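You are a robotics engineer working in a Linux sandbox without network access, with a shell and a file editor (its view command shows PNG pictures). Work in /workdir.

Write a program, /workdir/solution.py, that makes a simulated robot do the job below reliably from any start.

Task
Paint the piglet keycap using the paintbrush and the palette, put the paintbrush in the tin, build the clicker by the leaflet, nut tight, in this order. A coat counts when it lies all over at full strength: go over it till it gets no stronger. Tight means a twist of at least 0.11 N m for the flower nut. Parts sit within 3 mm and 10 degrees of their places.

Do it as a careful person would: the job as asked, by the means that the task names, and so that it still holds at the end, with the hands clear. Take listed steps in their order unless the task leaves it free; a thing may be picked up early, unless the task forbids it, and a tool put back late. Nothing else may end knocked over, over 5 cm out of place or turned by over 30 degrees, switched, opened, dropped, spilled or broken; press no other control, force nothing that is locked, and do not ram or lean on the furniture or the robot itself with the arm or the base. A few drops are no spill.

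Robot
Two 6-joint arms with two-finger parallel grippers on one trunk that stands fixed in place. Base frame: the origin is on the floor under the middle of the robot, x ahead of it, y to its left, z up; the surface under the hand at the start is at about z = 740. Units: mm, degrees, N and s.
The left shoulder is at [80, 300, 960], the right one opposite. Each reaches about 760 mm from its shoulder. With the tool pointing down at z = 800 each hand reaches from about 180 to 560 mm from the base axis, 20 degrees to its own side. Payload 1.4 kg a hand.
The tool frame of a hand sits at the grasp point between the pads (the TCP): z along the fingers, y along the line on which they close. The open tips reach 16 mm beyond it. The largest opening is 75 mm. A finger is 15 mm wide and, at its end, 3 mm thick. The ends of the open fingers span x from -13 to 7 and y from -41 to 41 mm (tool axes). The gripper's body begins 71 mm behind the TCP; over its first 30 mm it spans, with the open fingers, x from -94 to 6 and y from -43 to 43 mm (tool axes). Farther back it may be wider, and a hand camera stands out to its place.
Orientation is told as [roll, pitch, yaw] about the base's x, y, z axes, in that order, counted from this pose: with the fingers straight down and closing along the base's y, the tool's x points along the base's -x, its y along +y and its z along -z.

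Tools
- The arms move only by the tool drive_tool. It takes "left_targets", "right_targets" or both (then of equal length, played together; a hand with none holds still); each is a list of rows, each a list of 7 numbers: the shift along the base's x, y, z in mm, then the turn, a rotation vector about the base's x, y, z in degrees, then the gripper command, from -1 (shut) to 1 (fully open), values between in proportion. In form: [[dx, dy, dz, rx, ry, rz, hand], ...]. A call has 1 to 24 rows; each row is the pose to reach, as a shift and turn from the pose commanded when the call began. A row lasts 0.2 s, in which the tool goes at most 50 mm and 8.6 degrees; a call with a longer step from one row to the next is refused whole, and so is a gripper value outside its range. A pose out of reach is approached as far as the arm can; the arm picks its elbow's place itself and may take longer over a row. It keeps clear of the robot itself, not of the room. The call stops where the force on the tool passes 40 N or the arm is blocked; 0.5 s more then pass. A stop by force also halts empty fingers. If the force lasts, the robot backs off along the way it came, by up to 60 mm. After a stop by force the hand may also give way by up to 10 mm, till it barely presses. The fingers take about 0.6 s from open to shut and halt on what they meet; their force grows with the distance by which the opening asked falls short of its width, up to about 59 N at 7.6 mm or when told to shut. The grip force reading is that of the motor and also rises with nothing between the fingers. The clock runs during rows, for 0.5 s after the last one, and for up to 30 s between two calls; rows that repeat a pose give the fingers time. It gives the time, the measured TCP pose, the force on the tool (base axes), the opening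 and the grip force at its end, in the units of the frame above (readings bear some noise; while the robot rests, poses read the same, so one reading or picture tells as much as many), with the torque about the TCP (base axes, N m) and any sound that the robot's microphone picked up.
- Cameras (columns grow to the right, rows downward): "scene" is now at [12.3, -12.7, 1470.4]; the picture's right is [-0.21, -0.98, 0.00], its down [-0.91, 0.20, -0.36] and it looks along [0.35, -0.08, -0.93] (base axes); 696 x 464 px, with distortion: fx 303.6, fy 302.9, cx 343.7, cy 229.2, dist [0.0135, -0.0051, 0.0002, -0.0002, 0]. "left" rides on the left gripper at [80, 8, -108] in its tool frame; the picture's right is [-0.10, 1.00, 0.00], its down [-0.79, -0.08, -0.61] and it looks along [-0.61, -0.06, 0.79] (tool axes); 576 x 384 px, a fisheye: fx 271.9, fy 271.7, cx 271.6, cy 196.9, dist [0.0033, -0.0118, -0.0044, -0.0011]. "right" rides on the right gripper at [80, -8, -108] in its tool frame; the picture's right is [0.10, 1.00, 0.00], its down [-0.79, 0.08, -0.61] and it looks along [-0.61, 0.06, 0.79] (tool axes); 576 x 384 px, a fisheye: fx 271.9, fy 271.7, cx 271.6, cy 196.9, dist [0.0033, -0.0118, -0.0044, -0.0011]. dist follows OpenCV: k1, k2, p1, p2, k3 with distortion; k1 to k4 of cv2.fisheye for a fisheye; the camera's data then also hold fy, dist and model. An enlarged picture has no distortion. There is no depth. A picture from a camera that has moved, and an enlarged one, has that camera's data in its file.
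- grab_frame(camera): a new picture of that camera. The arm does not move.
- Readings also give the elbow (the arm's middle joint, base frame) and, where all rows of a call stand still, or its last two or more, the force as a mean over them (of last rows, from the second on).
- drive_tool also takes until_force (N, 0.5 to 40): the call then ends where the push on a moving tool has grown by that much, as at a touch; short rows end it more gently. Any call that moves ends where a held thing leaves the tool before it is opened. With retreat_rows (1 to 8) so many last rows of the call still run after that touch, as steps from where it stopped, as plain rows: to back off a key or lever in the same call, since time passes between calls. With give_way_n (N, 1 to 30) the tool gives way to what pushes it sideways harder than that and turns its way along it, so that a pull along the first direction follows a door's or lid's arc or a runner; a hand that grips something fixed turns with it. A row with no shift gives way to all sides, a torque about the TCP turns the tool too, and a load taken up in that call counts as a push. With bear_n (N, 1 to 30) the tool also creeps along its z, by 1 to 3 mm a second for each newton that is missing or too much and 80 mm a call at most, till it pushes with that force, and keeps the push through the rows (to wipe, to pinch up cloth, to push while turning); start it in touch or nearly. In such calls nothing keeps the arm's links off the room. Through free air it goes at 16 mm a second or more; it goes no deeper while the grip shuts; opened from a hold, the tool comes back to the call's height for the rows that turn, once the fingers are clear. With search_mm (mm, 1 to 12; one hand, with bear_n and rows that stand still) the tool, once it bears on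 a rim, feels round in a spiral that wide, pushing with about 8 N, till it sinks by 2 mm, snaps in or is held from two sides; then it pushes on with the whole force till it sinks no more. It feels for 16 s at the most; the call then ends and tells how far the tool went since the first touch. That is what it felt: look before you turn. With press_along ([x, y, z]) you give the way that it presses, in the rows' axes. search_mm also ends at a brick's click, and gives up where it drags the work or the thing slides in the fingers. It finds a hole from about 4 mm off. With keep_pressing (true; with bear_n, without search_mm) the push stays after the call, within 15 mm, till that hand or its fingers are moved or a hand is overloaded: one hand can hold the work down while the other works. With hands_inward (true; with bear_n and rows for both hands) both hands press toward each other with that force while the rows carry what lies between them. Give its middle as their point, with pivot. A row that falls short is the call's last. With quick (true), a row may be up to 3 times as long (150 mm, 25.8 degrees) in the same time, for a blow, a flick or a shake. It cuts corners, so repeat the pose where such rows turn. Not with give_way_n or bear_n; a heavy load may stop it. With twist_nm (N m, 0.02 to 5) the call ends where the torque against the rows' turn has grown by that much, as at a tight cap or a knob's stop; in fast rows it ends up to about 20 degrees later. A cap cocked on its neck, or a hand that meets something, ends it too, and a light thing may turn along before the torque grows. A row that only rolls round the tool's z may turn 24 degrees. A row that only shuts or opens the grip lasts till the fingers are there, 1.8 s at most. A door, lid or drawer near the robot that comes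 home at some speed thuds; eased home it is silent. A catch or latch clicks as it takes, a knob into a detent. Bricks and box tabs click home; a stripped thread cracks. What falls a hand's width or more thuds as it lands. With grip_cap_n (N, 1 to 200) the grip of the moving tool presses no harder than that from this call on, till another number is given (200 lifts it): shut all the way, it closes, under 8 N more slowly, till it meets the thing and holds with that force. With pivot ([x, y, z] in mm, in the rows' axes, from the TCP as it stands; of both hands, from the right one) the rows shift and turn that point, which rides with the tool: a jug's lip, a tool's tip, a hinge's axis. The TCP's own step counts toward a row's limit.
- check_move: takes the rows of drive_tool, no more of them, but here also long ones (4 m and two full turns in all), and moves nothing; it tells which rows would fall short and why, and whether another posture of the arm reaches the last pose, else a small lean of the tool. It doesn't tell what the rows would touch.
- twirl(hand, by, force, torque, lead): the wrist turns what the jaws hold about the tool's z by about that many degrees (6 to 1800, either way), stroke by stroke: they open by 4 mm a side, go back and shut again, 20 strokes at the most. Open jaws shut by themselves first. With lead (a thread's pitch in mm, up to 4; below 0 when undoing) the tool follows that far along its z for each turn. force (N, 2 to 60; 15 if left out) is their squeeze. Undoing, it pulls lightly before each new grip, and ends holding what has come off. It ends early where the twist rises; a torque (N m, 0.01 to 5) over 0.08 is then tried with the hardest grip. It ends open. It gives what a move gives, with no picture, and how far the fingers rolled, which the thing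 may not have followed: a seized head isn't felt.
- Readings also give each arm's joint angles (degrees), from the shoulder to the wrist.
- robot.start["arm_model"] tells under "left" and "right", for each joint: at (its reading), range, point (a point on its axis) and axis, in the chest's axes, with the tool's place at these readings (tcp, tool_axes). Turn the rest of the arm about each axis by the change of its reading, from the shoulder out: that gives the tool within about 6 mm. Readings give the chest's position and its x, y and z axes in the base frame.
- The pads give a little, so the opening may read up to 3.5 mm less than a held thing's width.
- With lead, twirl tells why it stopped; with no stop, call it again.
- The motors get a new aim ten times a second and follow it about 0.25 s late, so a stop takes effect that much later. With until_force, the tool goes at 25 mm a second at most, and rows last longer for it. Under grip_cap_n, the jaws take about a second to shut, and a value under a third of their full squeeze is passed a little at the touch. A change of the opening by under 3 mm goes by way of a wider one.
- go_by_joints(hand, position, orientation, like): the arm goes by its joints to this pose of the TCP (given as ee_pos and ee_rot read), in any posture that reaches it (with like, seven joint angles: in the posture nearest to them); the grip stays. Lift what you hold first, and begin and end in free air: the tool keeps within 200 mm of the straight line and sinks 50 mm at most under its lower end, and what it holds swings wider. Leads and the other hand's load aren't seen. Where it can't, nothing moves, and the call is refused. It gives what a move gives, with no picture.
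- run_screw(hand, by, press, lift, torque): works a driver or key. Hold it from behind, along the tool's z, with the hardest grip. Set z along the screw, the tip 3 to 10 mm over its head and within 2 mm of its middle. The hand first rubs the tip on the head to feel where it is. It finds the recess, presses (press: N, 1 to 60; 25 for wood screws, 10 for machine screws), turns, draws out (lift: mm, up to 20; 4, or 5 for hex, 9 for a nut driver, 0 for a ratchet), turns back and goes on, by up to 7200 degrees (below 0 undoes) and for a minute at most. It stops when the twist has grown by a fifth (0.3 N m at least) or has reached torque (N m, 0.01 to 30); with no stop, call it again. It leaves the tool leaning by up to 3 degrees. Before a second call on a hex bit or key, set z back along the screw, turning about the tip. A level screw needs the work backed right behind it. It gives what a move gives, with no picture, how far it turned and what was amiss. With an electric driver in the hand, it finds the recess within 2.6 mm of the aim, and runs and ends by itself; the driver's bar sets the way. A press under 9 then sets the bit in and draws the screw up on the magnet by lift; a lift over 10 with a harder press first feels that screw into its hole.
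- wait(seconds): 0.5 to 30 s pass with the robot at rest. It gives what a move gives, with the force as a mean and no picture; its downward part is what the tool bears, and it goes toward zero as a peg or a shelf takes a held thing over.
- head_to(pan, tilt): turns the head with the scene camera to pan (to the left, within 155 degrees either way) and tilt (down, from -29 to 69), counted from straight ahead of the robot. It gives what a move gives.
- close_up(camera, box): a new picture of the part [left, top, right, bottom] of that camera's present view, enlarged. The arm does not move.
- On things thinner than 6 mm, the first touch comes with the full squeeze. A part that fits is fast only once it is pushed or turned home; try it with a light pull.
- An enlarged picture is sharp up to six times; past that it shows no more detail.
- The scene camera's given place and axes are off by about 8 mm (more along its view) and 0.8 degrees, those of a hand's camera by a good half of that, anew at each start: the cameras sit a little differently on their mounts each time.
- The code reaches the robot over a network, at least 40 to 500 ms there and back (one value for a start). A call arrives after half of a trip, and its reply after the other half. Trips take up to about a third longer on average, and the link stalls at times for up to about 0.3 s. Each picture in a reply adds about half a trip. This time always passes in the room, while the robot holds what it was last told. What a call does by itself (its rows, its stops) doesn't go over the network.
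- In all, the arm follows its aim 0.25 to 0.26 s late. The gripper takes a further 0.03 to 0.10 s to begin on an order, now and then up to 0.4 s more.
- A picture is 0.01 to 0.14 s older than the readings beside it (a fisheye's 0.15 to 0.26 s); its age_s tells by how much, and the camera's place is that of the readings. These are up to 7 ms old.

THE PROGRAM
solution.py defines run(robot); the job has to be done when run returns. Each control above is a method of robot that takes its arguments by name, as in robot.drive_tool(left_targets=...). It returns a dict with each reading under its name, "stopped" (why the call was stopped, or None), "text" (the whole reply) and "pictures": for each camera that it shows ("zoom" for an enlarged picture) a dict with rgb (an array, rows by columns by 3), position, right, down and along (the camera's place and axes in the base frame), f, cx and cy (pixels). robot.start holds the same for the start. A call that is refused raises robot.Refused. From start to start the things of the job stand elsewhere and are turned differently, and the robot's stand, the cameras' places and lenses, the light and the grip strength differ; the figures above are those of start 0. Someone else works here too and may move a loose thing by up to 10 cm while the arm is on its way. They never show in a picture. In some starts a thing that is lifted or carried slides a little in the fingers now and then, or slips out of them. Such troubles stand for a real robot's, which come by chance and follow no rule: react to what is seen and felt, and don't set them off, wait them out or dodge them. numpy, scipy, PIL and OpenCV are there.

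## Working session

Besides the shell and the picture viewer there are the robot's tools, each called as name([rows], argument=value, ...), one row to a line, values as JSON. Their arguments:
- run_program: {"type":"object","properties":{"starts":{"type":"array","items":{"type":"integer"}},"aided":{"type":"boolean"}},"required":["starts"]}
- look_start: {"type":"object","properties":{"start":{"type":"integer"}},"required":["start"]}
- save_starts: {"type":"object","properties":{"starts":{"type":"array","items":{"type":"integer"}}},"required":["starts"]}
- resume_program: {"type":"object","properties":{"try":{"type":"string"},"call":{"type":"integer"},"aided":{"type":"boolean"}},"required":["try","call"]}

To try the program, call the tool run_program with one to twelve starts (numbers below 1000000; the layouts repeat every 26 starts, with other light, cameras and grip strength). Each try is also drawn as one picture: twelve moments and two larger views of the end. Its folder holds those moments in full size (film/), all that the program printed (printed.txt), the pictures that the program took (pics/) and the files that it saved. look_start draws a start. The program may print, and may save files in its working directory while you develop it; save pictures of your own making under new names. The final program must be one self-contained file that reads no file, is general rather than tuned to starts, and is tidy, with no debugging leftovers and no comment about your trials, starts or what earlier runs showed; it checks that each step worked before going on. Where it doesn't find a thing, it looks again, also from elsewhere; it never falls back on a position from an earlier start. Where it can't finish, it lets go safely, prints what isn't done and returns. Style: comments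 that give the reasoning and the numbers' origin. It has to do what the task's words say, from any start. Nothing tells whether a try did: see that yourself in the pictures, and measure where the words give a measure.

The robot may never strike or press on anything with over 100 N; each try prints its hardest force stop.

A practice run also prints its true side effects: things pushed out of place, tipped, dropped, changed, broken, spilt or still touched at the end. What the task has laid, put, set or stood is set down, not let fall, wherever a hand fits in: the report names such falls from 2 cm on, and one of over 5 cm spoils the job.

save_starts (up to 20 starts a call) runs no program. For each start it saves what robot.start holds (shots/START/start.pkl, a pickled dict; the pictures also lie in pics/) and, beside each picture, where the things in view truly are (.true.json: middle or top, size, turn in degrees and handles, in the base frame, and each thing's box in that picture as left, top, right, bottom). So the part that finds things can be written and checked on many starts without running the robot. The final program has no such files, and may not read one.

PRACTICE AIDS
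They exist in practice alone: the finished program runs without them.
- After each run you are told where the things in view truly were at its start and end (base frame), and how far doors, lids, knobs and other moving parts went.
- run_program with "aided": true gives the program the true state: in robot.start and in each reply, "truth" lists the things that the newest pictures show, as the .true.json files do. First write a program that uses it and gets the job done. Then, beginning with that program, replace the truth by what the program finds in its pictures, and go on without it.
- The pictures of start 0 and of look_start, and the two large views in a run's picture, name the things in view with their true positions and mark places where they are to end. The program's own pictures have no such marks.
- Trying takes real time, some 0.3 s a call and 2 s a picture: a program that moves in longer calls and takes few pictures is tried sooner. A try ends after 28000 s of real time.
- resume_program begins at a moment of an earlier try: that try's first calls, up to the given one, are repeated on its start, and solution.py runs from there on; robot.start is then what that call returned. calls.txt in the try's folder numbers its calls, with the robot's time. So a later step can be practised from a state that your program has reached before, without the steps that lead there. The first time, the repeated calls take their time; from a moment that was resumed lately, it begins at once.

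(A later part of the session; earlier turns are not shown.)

```bash
cd /workdir; cat $(ls -d runs/* | tail -1)/printed.txt
```

```text
['Refused', 'start']
cmd [0. 0. 0. 0. 0. 0.]
drive_tool real 0.3 clock 0.8 [] [397.0, 302.8, 882.8] [0.3, 0.3, 0.1] [0.4, -0.4, 1.0] [-0.3, 27.2, 0.0, 93.2, 60.0, 90.3, -0.2] None
clock: 0.8
left_ee_pos: [397.0, 302.8, 882.8]
left_ee_rot: [0.3, 0.3, 0.1]
left_force: [0.4, -0.4, 1.0]
left_mean force: [0.14, -0.14, 0.33]
left_ft_torque: [-0.01, 0.02, 0.02]
left_grip_width: 75.0
left_finger_force: 0.0
left_joint angles: [-0.3, 27.2, 0.0, 93.2, 60.0, 90.3, -0.2]
left_elbow: [203.7, 300.3, 1194.6]
right_ee_pos: [397.5, -297.9, 882.3]
right_ee_rot: [0.2, 0.2, 0.4]
right_force: [0.5, -0.1, -0.2]
right_mean force: [0.03, 0.1, -0.07]
right_ft_torque: [0.03, 0.01, -0.03]
right_grip_width: 75.1
right_finger_force: 0.2
right_joint angles: [0.3, 27.2, 0.0, 93.2, 59.7, 89.8, -0.1]
right_elbow: [201.6, -299.9, 1197.8]
left joints allow a turn about the tool's z of: [120.0, -120.0]
chest position: [-0.1, 0.0, 959.9]
chest axes: [[1.0, 0.0, 0.0], [0.0, 1.0, 0.0], [0.0, 0.0, 1.0]]
head pan, tilt: [2.4, 66.5]
dict_keys(['stopped', 'text', 'clock', 'left_ee_pos', 'left_ee_rot', 'left_force', 'left_mean force', 'left_ft_torque', 'left_grip_width', 'left_finger_force', 'left_joint angles', 'left_elbow', 'right_ee_pos', 'right_ee_rot', 'right_force', 'right_mean force', 'right_ft_torque', 'right_grip_width', 'right_finger_force', 'right_joint angles', 'right_elbow', "left joints allow a turn about the tool's z of", 'chest position', 'chest axes', 'head pan, tilt', 'truth', 'pictures'])
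check_move real 0.1 clock None [] None None None None None
left hand would fall short: row 2 (row 2: the arm can't take that pose from this posture; short by 167.0 mm and 0.0 degrees; no clear posture reaches the last pose from here) dict_keys(['stopped', 'text', 'left hand would fall short', 'truth', 'pictures'])
cmd [   0. -150.  -40.    0.    0.    0.]
drive_tool real 0.4 clock 2.6 [] [394.0, 149.6, 844.9] [0.3, 0.5, -0.1] [-6.5, 3.5, -0.4] [21.7, 35.5, 0.0, 89.2, 55.9, 90.1, 21.6] None
clock: 2.6
left_ee_pos: [394.0, 149.6, 844.9]
left_ee_rot: [0.3, 0.5, -0.1]
left_force: [-6.5, 3.5, -0.4]
left_ft_torque: [-0.01, -0.02, -0.07]
left_grip_width: 75.0
left_finger_force: 0.0
left_joint angles: [21.7, 35.5, 0.0, 89.2, 55.9, 90.1, 21.6]
left_elbow: [220.8, 235.1, 1173.6]
right_ee_pos: [397.5, -298.2, 882.3]
right_ee_rot: [0.2, 0.2, 0.3]
right_force: [0.6, 0.1, -0.1]
right_ft_torque: [-0.01, 0.02, -0.04]
right_grip_width: 75.1
right_finger_force: 0.0
right_joint angles: [0.2, 27.2, 0.0, 93.2, 59.7, 89.8, -0.1]
right_elbow: [201.6, -299.9, 1197.8]
left joints allow a turn about the tool's z of: [140.0, -100.0]
chest position: [-0.1, 0.0, 959.9]
chest axes: [[1.0, 0.0, 0.0], [0.0, 1.0, 0.0], [0.0, 0.0, 1.0]]
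head pan, tilt: [2.4, 66.5]
wait real 0.3 clock 3.8 [] [394.8, 149.9, 845.2] [0.2, 0.3, -0.1] [-2.2, 0.8, 0.0] [21.7, 35.5, 0.0, 89.1, 55.8, 90.1, 21.5] None
clock: 3.8
left_ee_pos: [394.8, 149.9, 845.2]
left_ee_rot: [0.2, 0.3, -0.1]
left_force: [-2.2, 0.8, 0.0]
left_mean force: [-2.31, 0.9, -0.05]
left_ft_torque: [-0.01, 0.0, -0.01]
left_grip_width: 75.0
left_finger_force: 0.1
left_joint angles: [21.7, 35.5, 0.0, 89.1, 55.8, 90.1, 21.5]
left_elbow: [220.8, 235.1, 1173.6]
right_ee_pos: [397.5, -297.9, 882.3]
right_ee_rot: [0.2, 0.2, 0.4]
right_force: [-0.3, -0.1, 0.1]
right_mean force: [-0.12, -0.01, -0.02]
right_ft_torque: [-0.02, -0.03, -0.01]
right_grip_width: 75.1
right_finger_force: 0.1
right_joint angles: [0.3, 27.2, 0.0, 93.2, 59.7, 89.8, -0.1]
right_elbow: [201.6, -299.9, 1197.8]
chest position: [-0.1, 0.0, 959.9]
chest axes: [[1.0, 0.0, 0.0], [0.0, 1.0, 0.0], [0.0, 0.0, 1.0]]
head pan, tilt: [2.4, 66.5]
wait real 0.7 clock 6.5 [] [394.9, 149.8, 845.2] [0.2, 0.3, -0.1] [-2.0, 0.5, -0.4] [21.7, 35.5, 0.0, 89.1, 55.8, 90.1, 21.5] None
cmd [1. 0. 0. 0. 0. 0.]
drive_tool real 0.7 clock 7.4 [] [396.3, 150.6, 844.1] [0.2, 0.4, 0.0] [-3.5, 0.6, 0.9] [21.5, 35.9, 0.0, 88.7, 55.8, 90.1, 21.5] None
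cmd [1. 0. 0. 0. 0. 0.]
drive_tool real 0.3 clock 8.3 [] [397.9, 150.1, 844.1] [0.2, 0.3, 0.0] [-2.1, 0.6, 0.7] [21.4, 36.1, 0.0, 88.3, 55.9, 90.1, 21.5] None
cmd [1. 0. 0. 0. 0. 0.]
drive_tool real 0.3 clock 9.2 [] [399.3, 150.8, 844.2] [0.1, 0.2, 0.1] [-1.3, 0.4, 0.8] [21.3, 36.3, 0.0, 88.1, 55.9, 90.1, 21.4] None
cmd [1. 0. 0. 0. 0. 0.]
drive_tool real 0.3 clock 10.2 [] [400.4, 151.1, 844.0] [0.1, 0.2, 0.1] [-2.1, 0.9, 0.8] [21.2, 36.4, 0.0, 87.8, 56.0, 90.1, 21.3] None
cmd [1. 0. 0. 0. 0. 0.]
drive_tool real 0.3 clock 11.1 [] [400.9, 150.8, 844.0] [0.1, 0.1, 0.1] [-2.2, 1.2, 0.6] [21.2, 36.5, 0.0, 87.6, 56.0, 90.1, 21.3] None
cmd [-1.  0.  0.  0.  0.  0.]
drive_tool real 0.3 clock 12.0 [] [401.2, 150.9, 844.2] [0.1, 0.1, 0.1] [-2.6, 0.4, 0.8] [21.2, 36.5, 0.0, 87.6, 56.0, 90.1, 21.3] None
cmd [-1.  0.  0.  0.  0.  0.]
drive_tool real 0.6 clock 12.9 [] [401.3, 151.1, 844.2] [0.1, 0.1, 0.1] [-0.8, -0.2, 0.1] [21.2, 36.5, 0.0, 87.6, 56.0, 90.1, 21.2] None
cmd [-1.  0.  0.  0.  0.  0.]
drive_tool real 0.3 clock 13.8 [] [400.3, 151.1, 843.5] [0.1, 0.2, 0.1] [-0.5, -0.9, 0.7] [21.2, 36.5, 0.0, 87.8, 55.9, 90.1, 21.3] None
cmd [-1.  0.  0.  0.  0.  0.]
drive_tool real 0.3 clock 14.8 [] [397.5, 152.2, 841.8] [0.3, 0.6, 0.1] [1.1, -1.2, 0.7] [21.2, 36.5, 0.0, 88.4, 55.8, 90.1, 21.3] None
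cmd [-1.  0.  0.  0.  0.  0.]
drive_tool real 0.3 clock 15.7 [] [396.6, 152.5, 840.5] [0.3, 0.7, 0.0] [1.6, -1.2, 0.5] [21.2, 36.4, 0.0, 88.8, 55.6, 90.1, 21.3] None
cmd [-1.  0.  0.  0.  0.  0.]
drive_tool real 0.3 clock 16.6 [] [395.8, 152.9, 840.9] [0.4, 0.8, 0.0] [0.9, -1.4, -0.3] [21.2, 36.2, 0.0, 89.0, 55.6, 90.1, 21.3] None
cmd [-1.  0.  0.  0.  0.  0.]
drive_tool real 0.3 clock 17.5 [] [394.4, 152.6, 841.1] [0.4, 0.8, 0.0] [1.7, -0.8, 0.1] [21.3, 36.1, 0.0, 89.3, 55.6, 90.1, 21.3] None
cmd [0.  1.5 0.  0.  0.  0. ]
drive_tool real 0.7 clock 18.4 [] [394.3, 153.3, 841.1] [0.4, 0.9, 0.0] [0.2, -1.4, -1.3] [21.2, 36.0, 0.0, 89.3, 55.6, 90.1, 21.2] None
cmd [0.  1.5 0.  0.  0.  0. ]
drive_tool real 0.3 clock 19.3 [] [394.6, 153.8, 841.1] [0.4, 0.9, 0.1] [0.0, 0.5, -1.1] [21.1, 36.0, 0.0, 89.3, 55.6, 90.1, 21.2] None
cmd [0.  1.5 0.  0.  0.  0. ]
drive_tool real 0.3 clock 20.2 [] [394.2, 155.8, 840.8] [0.4, 0.8, 0.1] [2.8, -0.8, 1.0] [20.9, 35.8, 0.0, 89.8, 55.3, 90.1, 21.0] None
cmd [0.  1.5 0.  0.  0.  0. ]
drive_tool real 0.3 clock 21.1 [] [393.6, 156.6, 841.2] [0.4, 0.9, 0.1] [1.8, -2.8, -0.3] [20.8, 35.6, 0.0, 90.0, 55.3, 90.1, 20.9] None
cmd [0.  1.5 0.  0.  0.  0. ]
drive_tool real 0.3 clock 22.0 [] [394.5, 158.7, 840.6] [0.4, 0.8, 0.1] [2.8, -1.4, 0.6] [20.5, 35.6, 0.0, 90.2, 55.1, 90.1, 20.6] None
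cmd [ 0.   0.  -1.5  0.   0.   0. ]
drive_tool real 0.4 clock 22.9 [] [394.6, 158.4, 840.2] [0.3, 0.7, 0.1] [0.1, -1.3, 0.4] [20.5, 35.6, 0.0, 90.2, 54.9, 90.1, 20.6] None
cmd [ 0.   0.  -1.5  0.   0.   0. ]
drive_tool real 0.5 clock 23.9 [] [395.1, 157.9, 839.1] [0.3, 0.5, 0.0] [-0.8, 0.0, -0.4] [20.6, 35.6, 0.0, 90.4, 54.5, 90.1, 20.6] None
cmd [ 0.   0.  -1.5  0.   0.   0. ]
drive_tool real 0.3 clock 24.8 [] [396.1, 157.9, 839.0] [0.2, 0.3, 0.1] [0.4, -0.1, 0.7] [20.5, 35.6, 0.0, 90.4, 54.3, 90.1, 20.6] None
cmd [ 0.   0.  -1.5  0.   0.   0. ]
drive_tool real 0.3 clock 25.7 [] [395.9, 158.6, 837.9] [0.2, 0.3, 0.1] [0.7, -0.3, 0.3] [20.4, 35.6, 0.0, 90.7, 54.0, 90.1, 20.5] None
cmd [0.  0.  1.5 0.  0.  0. ]
drive_tool real 0.3 clock 26.6 [] [395.6, 158.5, 838.1] [0.2, 0.3, 0.1] [-0.9, 0.3, -0.4] [20.5, 35.6, 0.0, 90.7, 54.1, 90.1, 20.5] None
cmd [0.  0.  1.5 0.  0.  0. ]
drive_tool real 0.3 clock 27.6 [] [395.3, 158.8, 838.1] [0.2, 0.4, 0.1] [-0.1, 0.3, -0.7] [20.5, 35.6, 0.0, 90.7, 54.2, 90.1, 20.5] None
cmd [0.  0.  1.5 0.  0.  0. ]
drive_tool real 0.2 clock 28.4 [] [394.2, 159.0, 838.4] [0.3, 0.6, 0.1] [0.2, 0.7, 0.0] [20.5, 35.6, 0.0, 90.7, 54.5, 90.1, 20.5] None
cmd [0.  0.  1.5 0.  0.  0. ]
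drive_tool real 0.5 clock 29.4 [] [393.7, 159.6, 839.2] [0.4, 0.7, 0.1] [0.7, -0.4, -0.8] [20.4, 35.5, 0.0, 90.7, 54.7, 90.1, 20.5] None
cmd [0.  0.  1.5 0.  0.  0. ]
drive_tool real 0.3 clock 30.3 [] [394.1, 159.2, 840.6] [0.4, 0.8, 0.1] [-0.5, 0.7, -1.0] [20.5, 35.5, 0.0, 90.3, 55.1, 90.1, 20.5] None
cmd [0.  0.  1.5 0.  0.  0. ]
drive_tool real 0.3 clock 31.2 [] [393.7, 159.1, 841.8] [0.4, 0.8, 0.0] [0.2, 0.3, -1.2] [20.5, 35.3, 0.0, 90.2, 55.3, 90.1, 20.5] None
head_to real 0.3 clock 32.4 [] [393.8, 159.1, 841.8] [0.4, 0.8, 0.0] [-1.0, -0.2, -1.5] [20.5, 35.3, 0.0, 90.2, 55.3, 90.1, 20.5] None
clock: 32.4
left_ee_pos: [393.8, 159.1, 841.8]
left_ee_rot: [0.4, 0.8, 0.0]
left_force: [-1.0, -0.2, -1.5]
left_ft_torque: [-0.04, -0.01, 0.0]
left_grip_width: 75.0
left_finger_force: 0.1
left_joint angles: [20.5, 35.3, 0.0, 90.2, 55.3, 90.1, 20.5]
left_elbow: [224.2, 243.4, 1173.2]
right_ee_pos: [397.5, -297.9, 882.3]
right_ee_rot: [0.2, 0.2, 0.4]
right_force: [-0.1, 0.4, 0.0]
right_ft_torque: [0.01, -0.03, -0.01]
right_grip_width: 75.1
right_finger_force: 0.0
right_joint angles: [0.3, 27.2, 0.0, 93.2, 59.7, 89.8, -0.1]
right_elbow: [201.6, -299.9, 1197.8]
chest position: [-0.1, 0.0, 959.9]
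chest axes: [[1.0, 0.0, 0.0], [0.0, 1.0, 0.0], [0.0, 0.0, 1.0]]
head pan, tilt: [0.1, 62.1]
grab_frame real 0.7 clock None ['left'] None None None None None
taken
close_up real 0.7 clock None ['zoom'] None None None None None
2.71 times; it has an f, cx and cy of its own (576, 576, 3)
```

```bash
cd /workdir
cat > dev/lib.py <<'E'
import numpy as np, cv2, pickle, time
from scipy.spatial.transform import Rotation as Rot
R0=np.diag([-1.,1,-1])
def rotv(v): return Rot.from_rotvec(np.radians(v)).as_matrix()
def vec(R): return np.degrees(Rot.from_matrix(R).as_rotvec())
def rpy(a): return Rot.from_euler('xyz',a,degrees=True).as_matrix()@R0
def pose(R,p):
    T=np.eye(4);T[:3,:3]=R;T[:3,3]=p;return T
def inv(T): return pose(T[:3,:3].T,-T[:3,:3].T@T[:3,3])
def campose(p):
    R=np.array([p['right'],p['down'],p['along']],float).T
    u,_,v=np.linalg.svd(R); return pose(u@v,p['position'])
def proj(p,X):
    X=np.asarray(X,float); m=p.get('model'); f=p['f']; fy=p.get('fy',f)
    x,y=X[...,0]/X[...,2],X[...,1]/X[...,2]
    if m=='fisheye':
        r=np.hypot(X[...,0],X[...,1])+1e-9; t=np.arctan2(r,X[...,2]); k=p['dist']; t2=t*t
        s=t*(1+t2*(k[0]+t2*(k[1]+t2*(k[2]+t2*k[3]))))/r; x,y=X[...,0]*s,X[...,1]*s
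    elif m=='radial':
        k=p['dist']; r2=x*x+y*y; s=1+r2*(k[0]+r2*(k[1]+r2*k[4]))
        x,y=x*s+2*k[2]*x*y+k[3]*(r2+2*x*x),y*s+k[2]*(r2+2*y*y)+2*k[3]*x*y
    return np.stack([f*x+p['cx'],fy*y+p['cy']],-1)
def tf(T,X): return np.asarray(X,float)@T[:3,:3].T+T[:3,3]
class Dev:
    def __init__(s,robot):
        s.robot=robot; s.r=robot.start; s.log=[]; s.out=open('log.txt','w'); s.shots=[]
        s.grip={'left':1.,'right':1.}; s.truth={}; s.note(robot.start)
    def note(s,r):
        for t in r.get('truth',[]) or []:
            if 'centre' in t: s.truth[t['name']]=t
    def p(s,*a): print(*a,file=s.out,flush=True)
    def call(s,name,**k):
        r=getattr(s.robot,name)(**k); s.note(r)
        if 'clock' in r: s.r=r
        s.log.append((name,k,{a:b for a,b in r.items() if a!='pictures'}))
        return r
    def T(s,h): return pose(rpy(s.r[h+'_ee_rot']),s.r[h+'_ee_pos'])
    def shift(s,h,d,hold=0,step=30,astep=7,**k):
        d=np.array(d,float)
        n=int(max(1,np.ceil(max(np.linalg.norm(d[:3])/step,np.linalg.norm(d[3:])/astep))))
        if n+hold>24:
            s.shift(h,d/2,0,step,astep,**k); return s.shift(h,d/2,hold,step,astep,**k)
        rows=[list(d*(i+1)/n)+[s.grip[h]] for i in range(n)]+[list(d)+[s.grip[h]]]*hold
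        return s.call('drive_tool',**{h+'_targets':[[float(x) for x in r] for r in rows]},**k)
    def goto(s,h,T,it=1,hold=1,**k):
        for i in range(it):
            C=s.T(h); r=s.shift(h,np.r_[T[:3,3]-C[:3,3],vec(T[:3,:3]@C[:3,:3].T)],hold,**k)
        return r
    def width(s,h,w,**k):
        s.grip[h]=float(np.clip(w/37.5-1,-1,1)); return s.shift(h,[0]*6,**k)
    def shot(s,cam,tag,box=None):
        r=s.call('close_up',camera=cam,box=[float(b) for b in box]) if box is not None else s.call('grab_frame',camera=cam)
        p=dict(list(r['pictures'].values())[0]); p['tag']=tag; p['cam']=cam; p['box']=box
        p['read']={a:b for a,b in s.r.items() if a not in('pictures','text')}; p['truth']=dict(s.truth)
        s.shots.append(p); return p
    def save(s):
        pickle.dump(s.log,open('log.pkl','wb')); pickle.dump(s.shots,open('shots.pkl','wb'))
    def st(s,h):
        r=s.r; return f"t{r['clock']} p{r[h+'_ee_pos']} r{r[h+'_ee_rot']} F{r[h+'_force']} w{r[h+'_grip_width']} ff{r[h+'_finger_force']} {r['stopped']}"
E
cat > dev/e1.py <<'E'
def run(robot):
    d=Dev(robot)
    try: body(d)
    finally: d.save()
def zoom_at(d,h,X,half,tag):
    p=d.shot(h,tag+'_f'); u=proj(p,tf(inv(campose(p)),X))
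    return d.shot(h,tag,[u[0]-half,u[1]-half,u[0]+half,u[1]+half])
def body(d):
    T=d.truth
    # right arm: base, brush, palette
    def look(h,name,yaws,z,half,dz=0,off=(0,0)):
        c=np.array(T[name]['centre']); a=np.radians(T[name]['yaw'])
        c=c+np.array([off[0]*np.cos(a)-off[1]*np.sin(a),off[0]*np.sin(a)+off[1]*np.cos(a),dz])
        for y in yaws:
            R=rpy([0,0,y]); P=c+[0,0,z]-R@np.array([-0.77*z*0.75,0,0])*1.0
            C=d.T(h); 
            if C[2,3]<820: d.shift(h,[0,0,825-C[2,3],0,0,0])
            Q=P.copy();Q[2]=max(P[2],825)
            d.goto(h,pose(R,Q)); d.goto(h,pose(R,P),hold=3); d.p(name,y,d.st(h))
            zoom_at(d,h,c,half,f'{name}_{y}')
    for n in ['hen keycap','panda keycap','cow keycap','piglet keycap','flower nut']:
        look('left',n,[-60,30],45,48,7)
    d.shift('left',[0,0,60,0,0,0]); d.goto('left',pose(rpy([0,0,0]),[400,300,880]))
    look('right','clicker base',[0,60,100],60,70,0,(60,0))
    look('right','clicker base',[100],50,48,0,(85,0))
    look('right','clicker base',[100,40],50,48,0,(-2,0))
    look('right','paintbrush',[0],70,150)
    look('right','palette',[0],70,100)
E
cat dev/lib.py dev/e1.py > solution.py
```

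```text
(no output)
```

run_program(starts=[20], aided=true)

```text
start 20: the program ran to its end; ended at 108 s after 87 calls; force stops 0; side effects: none; picture: runs/005_start20/film.png
truly, at the start (base frame, mm): paintbrush middle [361.0, -269.0, 762.0], turned 8.0 degrees; piglet keycap middle [291.0, 107.0, 747.0], turned -67.0 degrees; palette middle [474.0, -334.0, 745.0], turned 89.0 degrees; tin top [282.0, -215.0, 744.0], turned -89.0 degrees; clicker base middle [345.0, -36.0, 759.0], turned 3.0 degrees; clicker cover middle [533.0, 313.0, 744.0], turned 174.0 degrees; flower nut middle [249.0, 247.0, 747.0], turned 143.0 degrees; hen keycap middle [432.0, 190.0, 747.0], turned 154.0 degrees; cow keycap middle [382.0, 50.0, 747.0], turned -87.0 degrees; panda keycap middle [408.0, 135.0, 747.0], turned -72.0 degrees; brush rest middle [362.0, -274.0, 752.0], turned -82.0 degrees; tin middle [282.0, -215.0, 749.0], turned -89.0 degrees; fourth switch stem middle [381.0, -34.0, 774.0], slid to -0.0 (shut 0.0, open 3.0); third switch stem middle [343.0, -36.0, 774.0], slid to -0.0 (shut 0.0, open 3.0); second switch stem middle [305.0, -38.0, 774.0], slid to -0.0 (shut 0.0, open 3.0); first switch stem middle [267.0, -40.0, 774.0], slid to -0.0 (shut 0.0, open 3.0)
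truly, at the end (base frame, mm): paintbrush middle [361.0, -269.0, 762.0], turned 8.0 degrees; piglet keycap middle [291.0, 107.0, 747.0], turned -67.0 degrees; palette middle [474.0, -334.0, 745.0], turned 89.0 degrees; tin top [282.0, -215.0, 744.0], turned -89.0 degrees; clicker base middle [345.0, -36.0, 759.0], turned 3.0 degrees; clicker cover middle [533.0, 313.0, 744.0], turned 174.0 degrees; flower nut middle [249.0, 247.0, 747.0], turned 143.0 degrees; hen keycap middle [432.0, 190.0, 747.0], turned 154.0 degrees; cow keycap middle [382.0, 50.0, 747.0], turned -87.0 degrees; panda keycap middle [408.0, 135.0, 747.0], turned -72.0 degrees; brush rest middle [362.0, -274.0, 752.0], turned -82.0 degrees; tin middle [282.0, -215.0, 749.0], turned -89.0 degrees; fourth switch stem middle [381.0, -34.0, 774.0], slid to -0.0 (shut 0.0, open 3.0); third switch stem middle [343.0, -36.0, 774.0], slid to -0.0 (shut 0.0, open 3.0); second switch stem middle [305.0, -38.0, 774.0], slid to -0.0 (shut 0.0, open 3.0); leaflet middle [574.0, -11.0, 873.0], turned -89.0 degrees
truly, parts that move: fourth switch stem slides from 0 (shut) to 3 (open) mm: -0 at the start, -0 to -0 on the way, -0 at the end; third switch stem slides from 0 (shut) to 3 (open) mm: -0 at the start, -0 to -0 on the way, -0 at the end; second switch stem slides from 0 (shut) to 3 (open) mm: -0 at the start, -0 to -0 on the way, -0 at the end; first switch stem slides from 0 (shut) to 3 (open) mm: -0 at the start, -0 to -0 on the way, -0 at the end
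```

```bash
cd /workdir; cat > dev/sheet.py <<'E'
import pickle,sys,cv2,numpy as np
def sheet(ims,out,cols=4,w=384,tags=None):
    o=[]
    for i,im in enumerate(ims):
        s=w/im.shape[1]; im=cv2.resize(im,None,fx=s,fy=s,interpolation=cv2.INTER_AREA if s<1 else cv2.INTER_CUBIC)
        o.append(im)
    h=max(i.shape[0] for i in o); res=[]
    for i,im in enumerate(o):
        c=np.zeros((h,w,3),np.uint8); c[:im.shape[0],:im.shape[1]]=im[:h,:w]
        if tags: cv2.putText(c,str(tags[i]),(3,14),0,0.45,(0,255,255),1)
        res.append(c)
    while len(res)%cols: res.append(res[0]*0)
    cv2.imwrite(out,np.vstack([np.hstack(res[i:i+cols]) for i in range(0,len(res),cols)]))
if __name__=='__main__':
    S=pickle.load(open(sys.argv[1]+'/shots.pkl','rb')); idx=list(eval(sys.argv[2],{'S':S,'n':len(S)}))
    sheet([S[i]['rgb'][:,:,::-1] for i in idx],'view/a.png',int(sys.argv[3]),int(sys.argv[4]),[f"{i} {S[i]['tag']}" for i in idx])
E
R=$(ls -d runs/* | tail -1); cat $R/log.txt; python3 dev/sheet.py $R 'range(1,n,2)' 5 330
```

```text
hen keycap -60 t4.2 p[418.3, 213.9, 799.0] r[-0.1, 0.1, -60.1] F[-1.7, 0.4, 0.8] w75.1 ff0.1 None
hen keycap 30 t10.9 p[410.8, 177.1, 803.5] r[-0.2, -0.4, 30.0] F[-0.1, 0.0, 1.0] w75.1 ff0.0 None
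panda keycap -60 t17.6 p[395.5, 156.6, 804.5] r[0.1, -0.6, -60.4] F[-0.9, 0.4, 0.4] w75.1 ff0.0 None
panda keycap 30 t24.2 p[386.5, 122.0, 803.2] r[-0.4, -0.7, 30.1] F[-0.6, -0.8, 1.1] w75.1 ff0.1 None
cow keycap -60 t31.1 p[368.3, 71.8, 798.5] r[-0.1, -0.2, -60.0] F[0.7, -0.8, 0.7] w75.1 ff0.0 None
cow keycap 30 t37.8 p[361.3, 35.3, 804.4] r[-0.6, -0.3, 30.1] F[-0.6, 0.7, -0.2] w75.1 ff0.1 None
piglet keycap -60 t44.4 p[279.8, 126.9, 800.7] r[0.0, -0.5, -60.3] F[1.1, -0.5, 0.7] w75.1 ff0.1 None
piglet keycap 30 t51.1 p[269.7, 92.9, 802.3] r[-0.3, -0.4, 30.0] F[-0.1, -0.7, 0.8] w75.1 ff0.1 None
flower nut -60 t57.7 p[236.6, 269.2, 800.4] r[-0.2, -0.2, -59.9] F[-0.4, -0.7, 0.1] w75.1 ff0.1 None
flower nut 30 t64.4 p[226.5, 234.5, 800.6] r[0.1, -0.2, 30.1] F[-0.1, -1.7, 2.7] w75.1 ff0.0 None
clicker base 0 t73.0 p[370.4, -32.8, 819.8] r[0.1, -0.4, -0.1] F[0.3, 0.1, 0.0] w75.0 ff0.0 None
clicker base 60 t78.8 p[386.8, -63.1, 820.2] r[0.0, 0.2, 60.2] F[3.2, 1.1, -0.5] w75.0 ff0.1 None
clicker base 100 t83.2 p[410.6, -66.2, 821.4] r[-0.2, -0.3, 100.1] F[0.4, 0.4, 0.0] w75.0 ff0.2 None
clicker base 100 t86.5 p[436.6, -58.9, 810.4] r[-0.3, -0.1, 99.9] F[0.3, 0.3, 0.7] w75.0 ff0.1 None
clicker base 100 t91.2 p[348.0, -64.1, 813.8] r[-0.6, -0.3, 99.6] F[1.3, -0.5, 0.7] w75.0 ff0.0 None
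clicker base 40 t97.0 p[323.4, -53.3, 813.5] r[-0.1, -0.8, 39.8] F[-0.9, 0.5, 0.9] w75.0 ff0.0 None
paintbrush 0 t102.7 p[322.1, -268.4, 835.0] r[0.0, -0.2, 0.0] F[0.7, 0.7, 0.5] w75.0 ff0.0 None
palette 0 t106.8 p[432.8, -335.0, 814.6] r[-0.2, 0.5, 0.0] F[-2.8, 0.2, -0.3] w75.0 ff0.2 None
```

View /workdir/view/a.png

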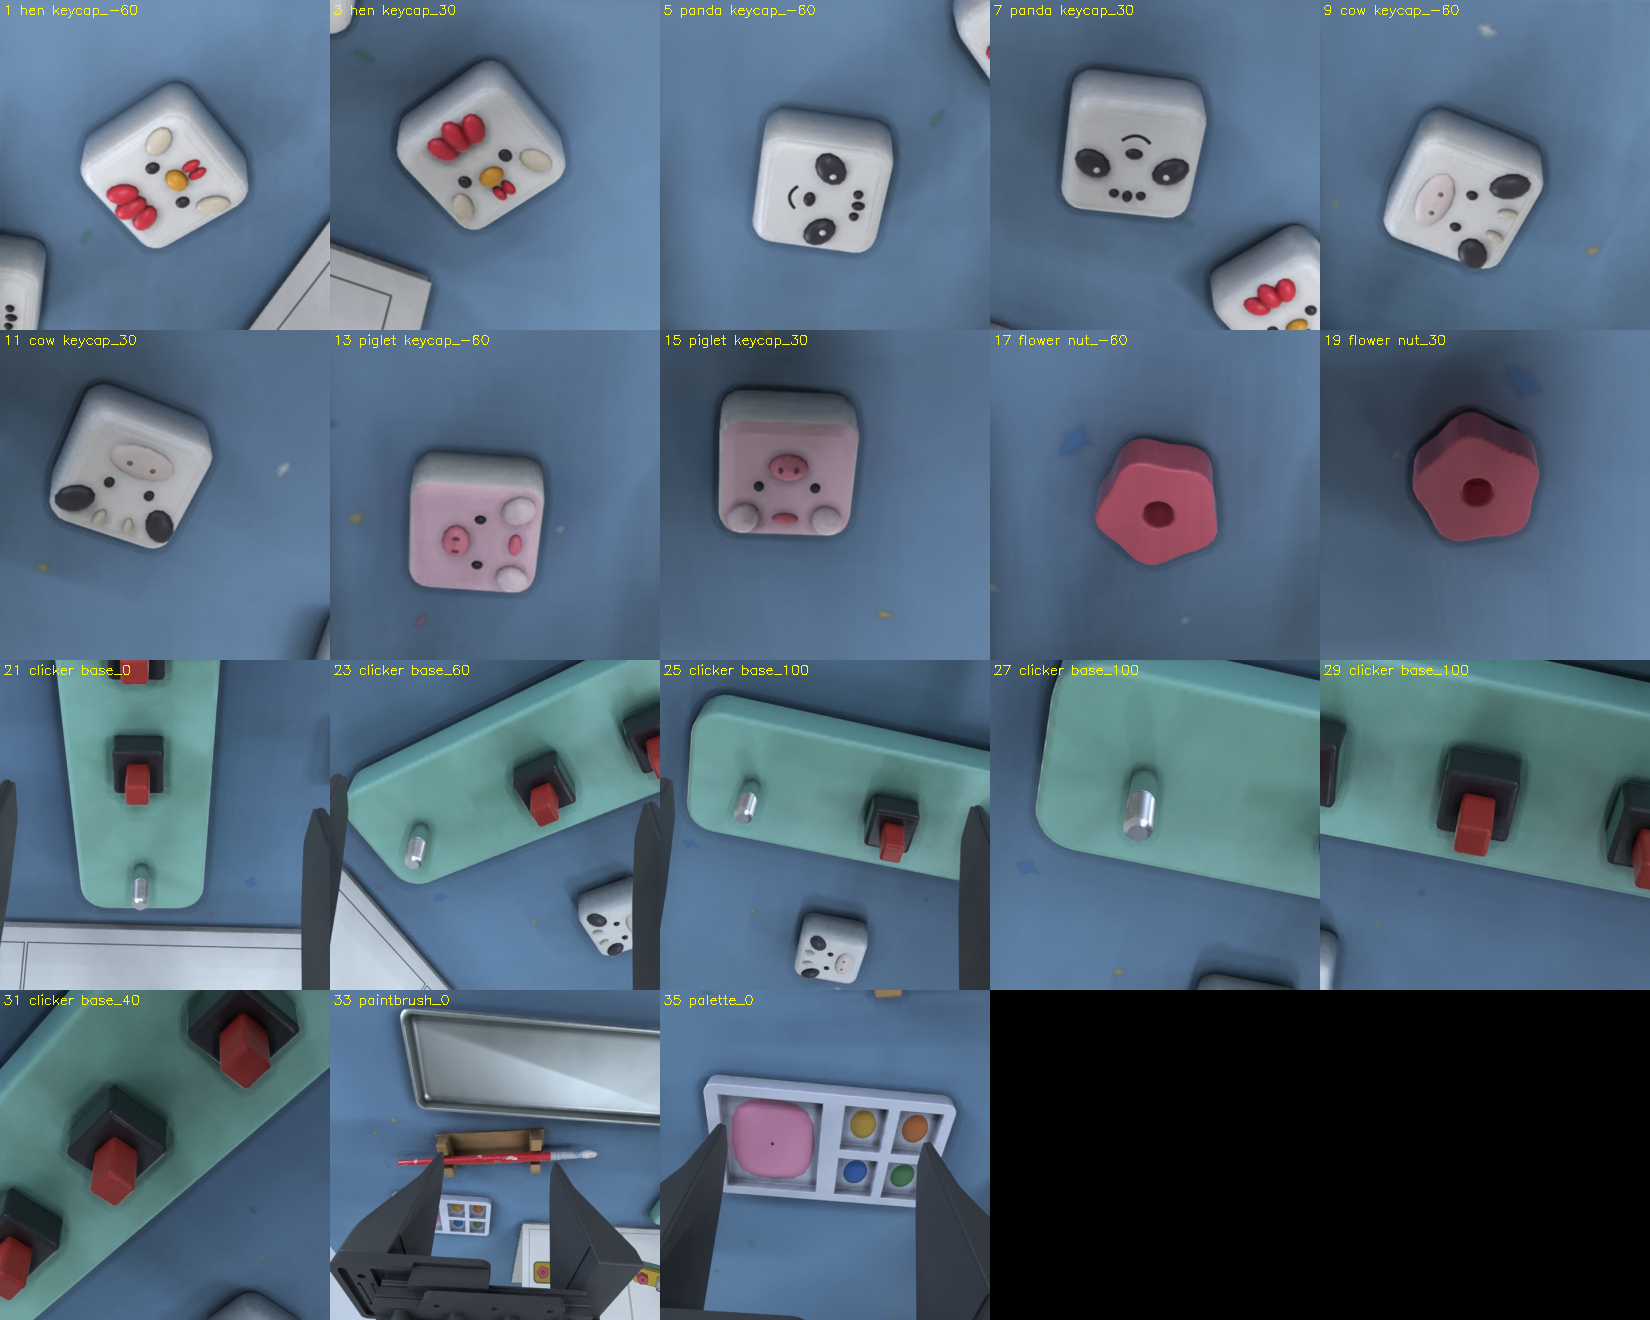

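```bash
cd /workdir; R=$(ls -d runs/* | tail -1); python3 dev/sheet.py $R '[27,29,31,0,20,22]' 3 576
```

```text
(no output)
```

View /workdir/view/a.png

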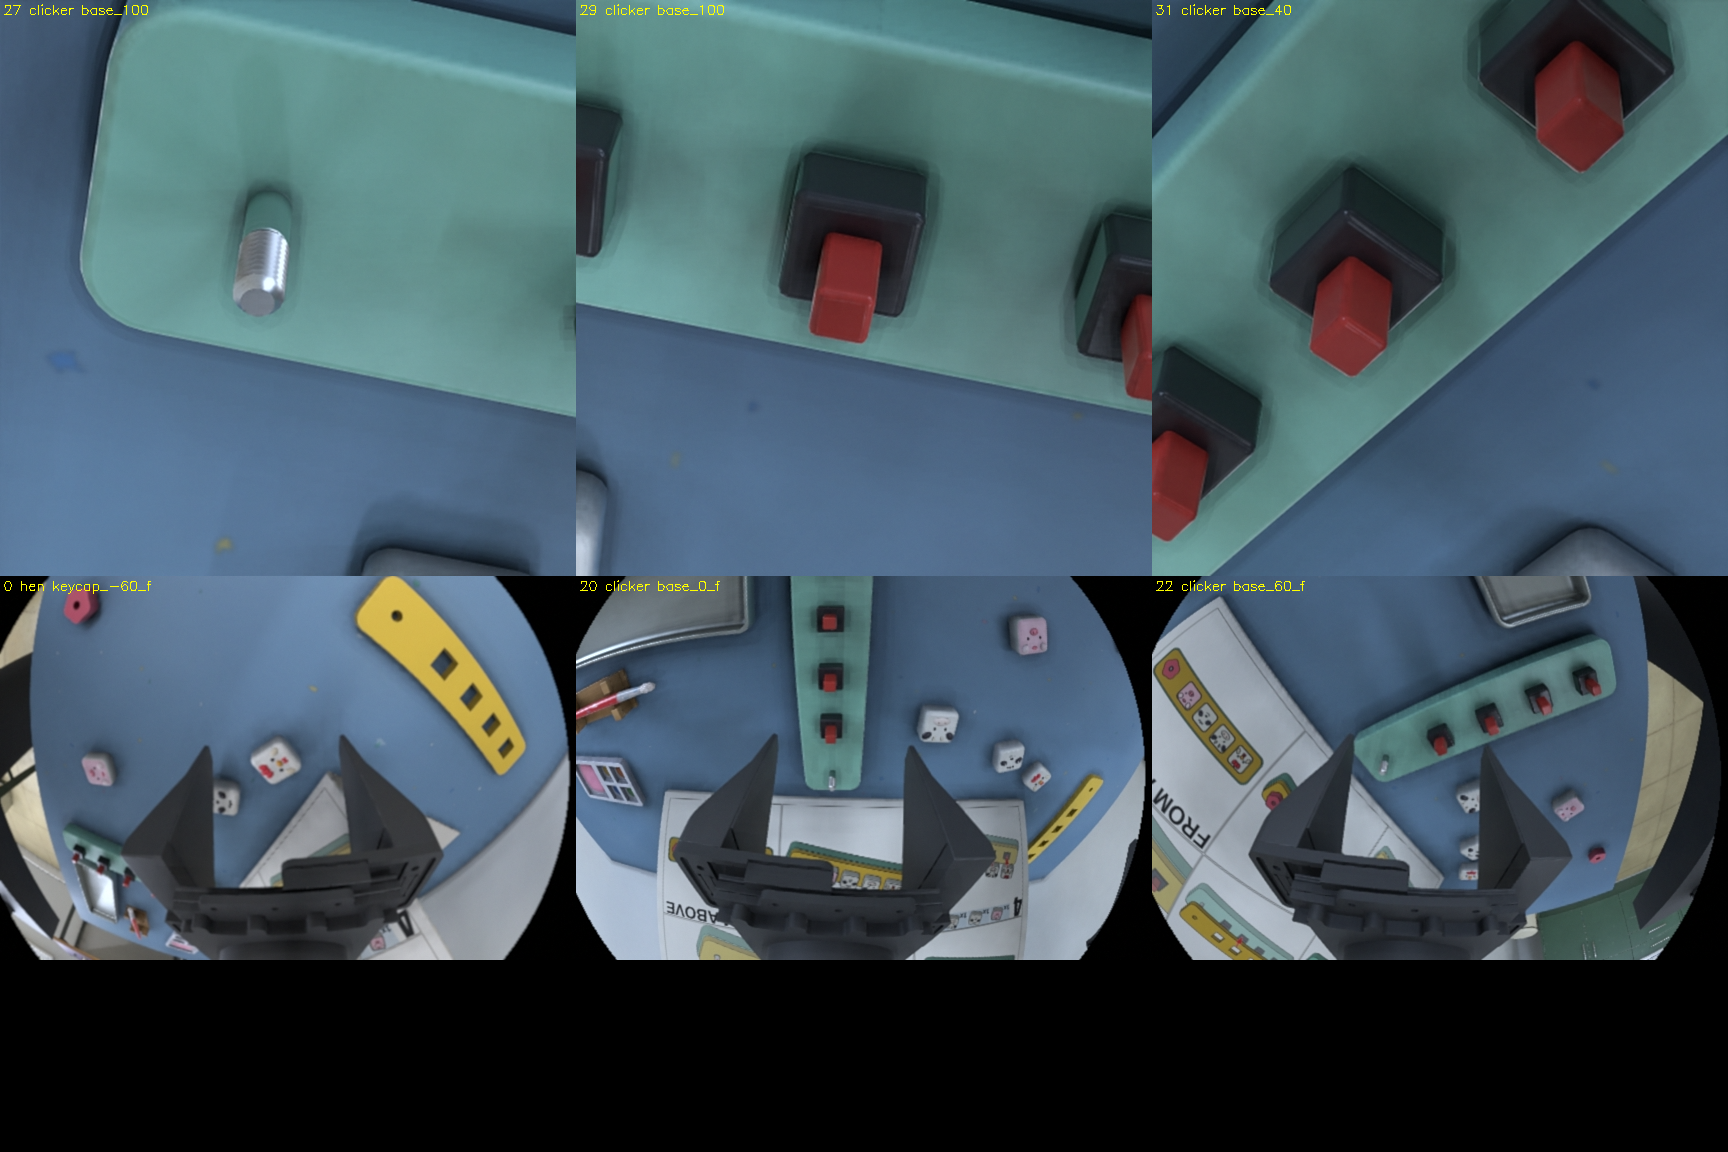

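```bash
cd /workdir; cat > dev/fit0.py <<'E'
import sys; sys.path.insert(0,'/workdir/dev')
from lib import *
from scipy.ndimage import gaussian_filter1d
def rrect(a,b,r,z,cx=0,cy=0,n=5):
    t=np.linspace(0,np.pi/2,n); o=[]
    for k,(sx,sy) in enumerate([(1,1),(-1,1),(-1,-1),(1,-1)]):
        o.append(np.c_[cx+sx*(a/2-r)+r*np.cos(t+k*np.pi/2),cy+sy*(b/2-r)+r*np.sin(t+k*np.pi/2),np.full(n,z)])
    return np.vstack(o)
def block(a,b,r,z0,z1,ft=0,fb=0,cx=0,cy=0,n=5):
    o=[]
    for t in np.linspace(0,np.pi/2,3):
        for f,z,s in((fb,z0,1),(ft,z1,-1)):
            d=f*(1-np.cos(t)); o.append(rrect(a-2*d,b-2*d,max(r-d,.01),z+s*f*(1-np.sin(t)),cx,cy,n))
    return np.vstack(o)
def unproj(p,u):
    u=np.asarray(u,float); x=(u[...,0]-p['cx'])/p['f']; y=(u[...,1]-p['cy'])/p.get('fy',p['f']); m=p.get('model')
    if m=='fisheye':
        r=np.hypot(x,y)+1e-9; t=r.copy(); k=p['dist']
        for _ in range(12): t2=t*t; t=r/(1+t2*(k[0]+t2*(k[1]+t2*(k[2]+t2*k[3]))))
        return np.stack([x/r*np.sin(t),y/r*np.sin(t),np.cos(t)],-1)
    if m=='radial':
        k=p['dist'];a,b=x,y
        for _ in range(6): r2=a*a+b*b; s=1+r2*(k[0]+r2*k[1]); a,b=x/s,y/s
        x,y=a,b
    v=np.stack([x,y,np.ones_like(x)],-1); return v/np.linalg.norm(v,axis=-1,keepdims=True)
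# parts: dict(V, w, loop(bool), occ(bool))
def samples(p,T,parts,sp):
    H=[];out=[]
    c=tf(T,np.mean([q['V'].mean(0) for q in parts],0)); c/=np.linalg.norm(c)
    e1=np.cross([0,1,0],c);e1/=np.linalg.norm(e1);B=np.array([e1,np.cross(c,e1),c])
    flat=lambda X:(lambda Y:Y[:,:2]/np.maximum(Y[:,2:],5)*1000)(X@B.T)
    for q in parts:
        f=flat(tf(T,q['V'])).astype(np.float32)
        idx=np.arange(len(f)) if q.get('loop') else cv2.convexHull(f,returnPoints=False)[:,0]
        if cv2.contourArea(f[idx],True)<0: idx=idx[::-1]
        H.append((idx,f[idx]))
    for k,q in enumerate(parts):
        if q['w'] is None: continue
        idx=H[k][0]; j=np.roll(idx,-1); V=tf(T,q['V']); L=np.linalg.norm(proj(p,V[j])-proj(p,V[idx]),axis=1); L=np.minimum(L,3000)
        cum=np.r_[0,np.cumsum(L)]; s=np.arange(sp/2,cum[-1],min(sp,cum[-1]/8)); e=np.searchsorted(cum,s)-1; a=(s-cum[e])/L[e]
        i0,i1=idx[e],j[e]; X=V[i0]*(1-a[:,None])+V[i1]*a[:,None]; u=proj(p,X); dv=V[i1]-V[i0]; dv/=np.linalg.norm(dv,axis=1,keepdims=True)
        t=proj(p,X+dv*0.05)-u; t/=np.linalg.norm(t,axis=1,keepdims=True)+1e-12; n=np.c_[t[:,1],-t[:,0]]
        ok=np.ones(len(s),bool); F=flat(X)
        for m in range(k+1,len(parts)):
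            if parts[m].get('occ',True):
                P=H[m][1]; D=np.roll(P,-1,0)-P; D/=np.linalg.norm(D,axis=1,keepdims=True)+1e-9
                dist=(D[None,:,0]*(F[:,None,1]-P[None,:,1])-D[None,:,1]*(F[:,None,0]-P[None,:,0])).min(1)
                ok&=dist<-2500/p['f']
        out.append(np.c_[np.full(len(s),k),i0,i1,a,u,n][ok])
    return np.vstack(out)
def search(p,S,parts,L,img=None):
    img=p['rgb'].astype(np.float32) if img is None else img; h,w=img.shape[:2]
    S=S[(S[:,4]>3)&(S[:,4]<w-4)&(S[:,5]>3)&(S[:,5]<h-4)]
    d=np.arange(-L-3,L+3.01,0.5); u=S[:,None,4:6]+d[None,:,None]*S[:,None,6:8]; t=np.c_[-S[:,7],S[:,6]][:,None]
    pr=sum(cv2.remap(img,(u+k*t).astype(np.float32),None,cv2.INTER_LINEAR,borderMode=cv2.BORDER_REPLICATE) for k in(-1,0,1))/3
    W=np.array([parts[int(k)]['w'] for k in S[:,0]],float); g=-gaussian_filter1d((pr*W[:,None]).sum(2),2.0,axis=1,order=1,mode='nearest')*2
    sc=g[:,6:-6]*np.exp(-0.5*(d[6:-6]/(L*1.0))**2); i=sc.argmax(1)+6; r=np.arange(len(S)); a,b,c=g[r,i-1],g[r,i],g[r,i+1]
    off=d[i]+0.5*np.clip(0.5*(a-c)/np.minimum(a-2*b+c,-1e-6),-1,1); ok=(b>2)&(b>=a)&(b>=c)
    return S[ok],S[ok,4:6]+off[ok,None]*S[ok,6:8],b[ok]
def pts(S,parts):
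    X=np.zeros((len(S),3))
    for k in np.unique(S[:,0]).astype(int):
        m=S[:,0]==k;V=parts[k]['V'];a=S[m,3:4];X[m]=V[S[m,1].astype(int)]*(1-a)+V[S[m,2].astype(int)]*a
    return X
def dpose(x): return pose(rotv(x[3:]),x[:3])
def fit(p,T,parts,Ls=(16,10,6,4,3,2,2),sp=4,prior=(10,10,10,3,3,5)):
    for L in Ls:
        S,E,b=search(p,samples(p,T,parts,sp),parts,L); X=pts(S,parts)
        for _ in range(3):
            f=lambda x:((proj(p,tf(T@dpose(x),X))-E)*S[:,6:8]).sum(1)
            r=f(np.zeros(6)); J=np.array([(f(e*.01)-r)/.01 for e in np.eye(6)]).T
            s=max(0.3,1.5*np.median(abs(r))); w=1/(1+(r/s)**2)/s**2
            T=T@dpose(-np.linalg.solve(J.T@(J*w[:,None])+np.diag(30/np.array(prior,float)**2),J.T@(w*r)))
    return T,S,E,r
def draw(p,T,parts,sc=1):
    im=cv2.resize(p['rgb'][:,:,::-1],None,fx=sc,fy=sc,interpolation=cv2.INTER_CUBIC)
    for u in samples(p,T,parts,3)[:,4:6]:
        if abs(u).max()<5000: cv2.circle(im,(int(((u[0]+.5)*sc-.5)*16),int(((u[1]+.5)*sc-.5)*16)),8,(255,0,255),-1,cv2.LINE_AA,4)
    return im
def tpose(t): return pose(rotv([0,0,t['yaw']]),t['centre'][:2]+[740])
BASE=dict(L=215,W=48,r=10,H=16,ft=2,fb=1,hw=15.6,hh=26,hr=.8,sa=6.6,sb=5.6,sh=38,x0=-78,stx=85,sd=6,sz0=25,sz1=37)
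def base_parts(d):
    P=[dict(V=block(d['L'],d['W'],d['r'],0,d['H'],d['ft'],d['fb']),w=(0,1,-1))]
    for k in range(4): P.append(dict(V=block(d['hw'],d['hw'],d['hr'],d['H'],d['hh'],d['hr'],0,cx=d['x0']+38*k,n=3),w=(0,-1,0)))
    for k in range(4): P.append(dict(V=block(d['sa'],d['sb'],.5,d['hh'],d['sh'],.5,0,cx=d['x0']+38*k,n=3),w=(1,-.7,0)))
    P.append(dict(V=block(d['sd'],d['sd'],d['sd']/2-.01,d['sz0'],d['sz1'],1.5,0,cx=d['stx']),w=(1,-1,0.3)))
    return P
COVER=dict(L=211,W=44,r=9,H=9,ft=.8,hw=17,x0=-78,stx=85,sd=7.5,pitch=38)
def cover_parts(d):
    P=[dict(V=block(d['L'],d['W'],d['r'],0,d['H'],d['ft'],0),w=(.5,.5,-1))]
    for k in range(4): P.append(dict(V=rrect(d['hw'],d['hw'],.05,d['H'],d['x0']+d['pitch']*k,0,2),w=(-.6,-.6,.4),occ=False))
    P.append(dict(V=rrect(d['sd'],d['sd'],d['sd']/2-.01,d['H'],d['stx'],0,6),w=(-.6,-.6,.4),occ=False))
    return P
def fitdims(views,mk,d,free,its=4,verbose=True):
    d=dict(d)
    for it in range(its):
        A=np.eye(len(free))*3.;B=np.zeros(len(free));parts=mk(d);rs=[]
        for v in views:
            p=v[0]; T,S,E,r=fit(p,v[1],parts,(5,3,2,2) if it<3 else (2,2)); v[1]=T; X=pts(S,parts)
            f=lambda x,X:((proj(p,tf(T@dpose(x),X))-E)*S[:,6:8]).sum(1)
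            r=f(np.zeros(6),X); J=np.array([(f(e*.01,X)-r)/.01 for e in np.eye(6)]).T
            K=np.array([(f(np.zeros(6),pts(S,mk({**d,k:d[k]+.01})))-r)/.01 for k in free]).T
            s=max(0.3,1.5*np.median(abs(r))); w=1/(1+(r/s)**2)/s**2; rs.append(np.median(abs(r)))
            JJ=J.T@(J*w[:,None])+np.eye(6)*.1; JK=J.T@(K*w[:,None])
            A+=K.T@(K*w[:,None])-JK.T@np.linalg.solve(JJ,JK); B+=K.T@(w*r)-JK.T@np.linalg.solve(JJ,J.T@(w*r))
        for k,x in zip(free,-np.linalg.solve(A,B)): d[k]+=float(np.clip(x,-1.5,1.5))
    if verbose: print({k:round(v,2) for k,v in d.items()},np.round(rs,2))
    return d
E
cat > dev/t1.py <<'E'
from fit0 import *
from sheet import sheet
import json
S=pickle.load(open('runs/005_start20/shots.pkl','rb'))
def load(f):
    p=json.load(open(f+'.json')); p['rgb']=cv2.imread(f+'.png')[:,:,::-1].copy(); return p
V=[]
for i in [20,22,24,26,28,30]:
    p=S[i]; T=inv(campose(p))@tpose(p['truth']['clicker base']); best=None
    for dx in(-10,0,10):
        for dy in(-10,0,10):
            T1,s,E,r=fit(p,T@dpose(np.array([dx,dy,0,0,0,0.])),base_parts(BASE)); n=(abs(r)<1).sum()
            if best is None or n>best[0]: best=(n,T1)
    V.append([p,best[1]]); V.append([S[i+1],best[1]])
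p=load('runs/003_start3/pics/006_zoom'); V.append([p,fit(p,inv(campose(p))@pose(rotv([0,0,-90]),[518,-135,740]),base_parts(BASE),(40,30,20,10,6,4))[0]])
d=fitdims(V,base_parts,BASE,list(BASE),12)
sheet([draw(v[0],v[1],base_parts(d)) for v in [V[i] for i in (2,3,7,9,11,12)]],'view/a.png',3,576)
for p,T in V:
    W=campose(p)@T; print(np.round(W[:3,3],1),np.round(vec(W[:3,:3]),1))
E
PYTHONPATH=dev python3 dev/t1.py
```

```text
Traceback (most recent call last):
  File "/workdir/dev/t1.py", line 1, in <module>
    from fit0 import *
  File "/workdir/dev/fit0.py", line 2, in <module>
    from lib import *
  File "/workdir/dev/lib.py", line 1, in <module>
    import numpy as np, cv2, pickle, time
ModuleNotFoundError: No module named 'cv2'
```

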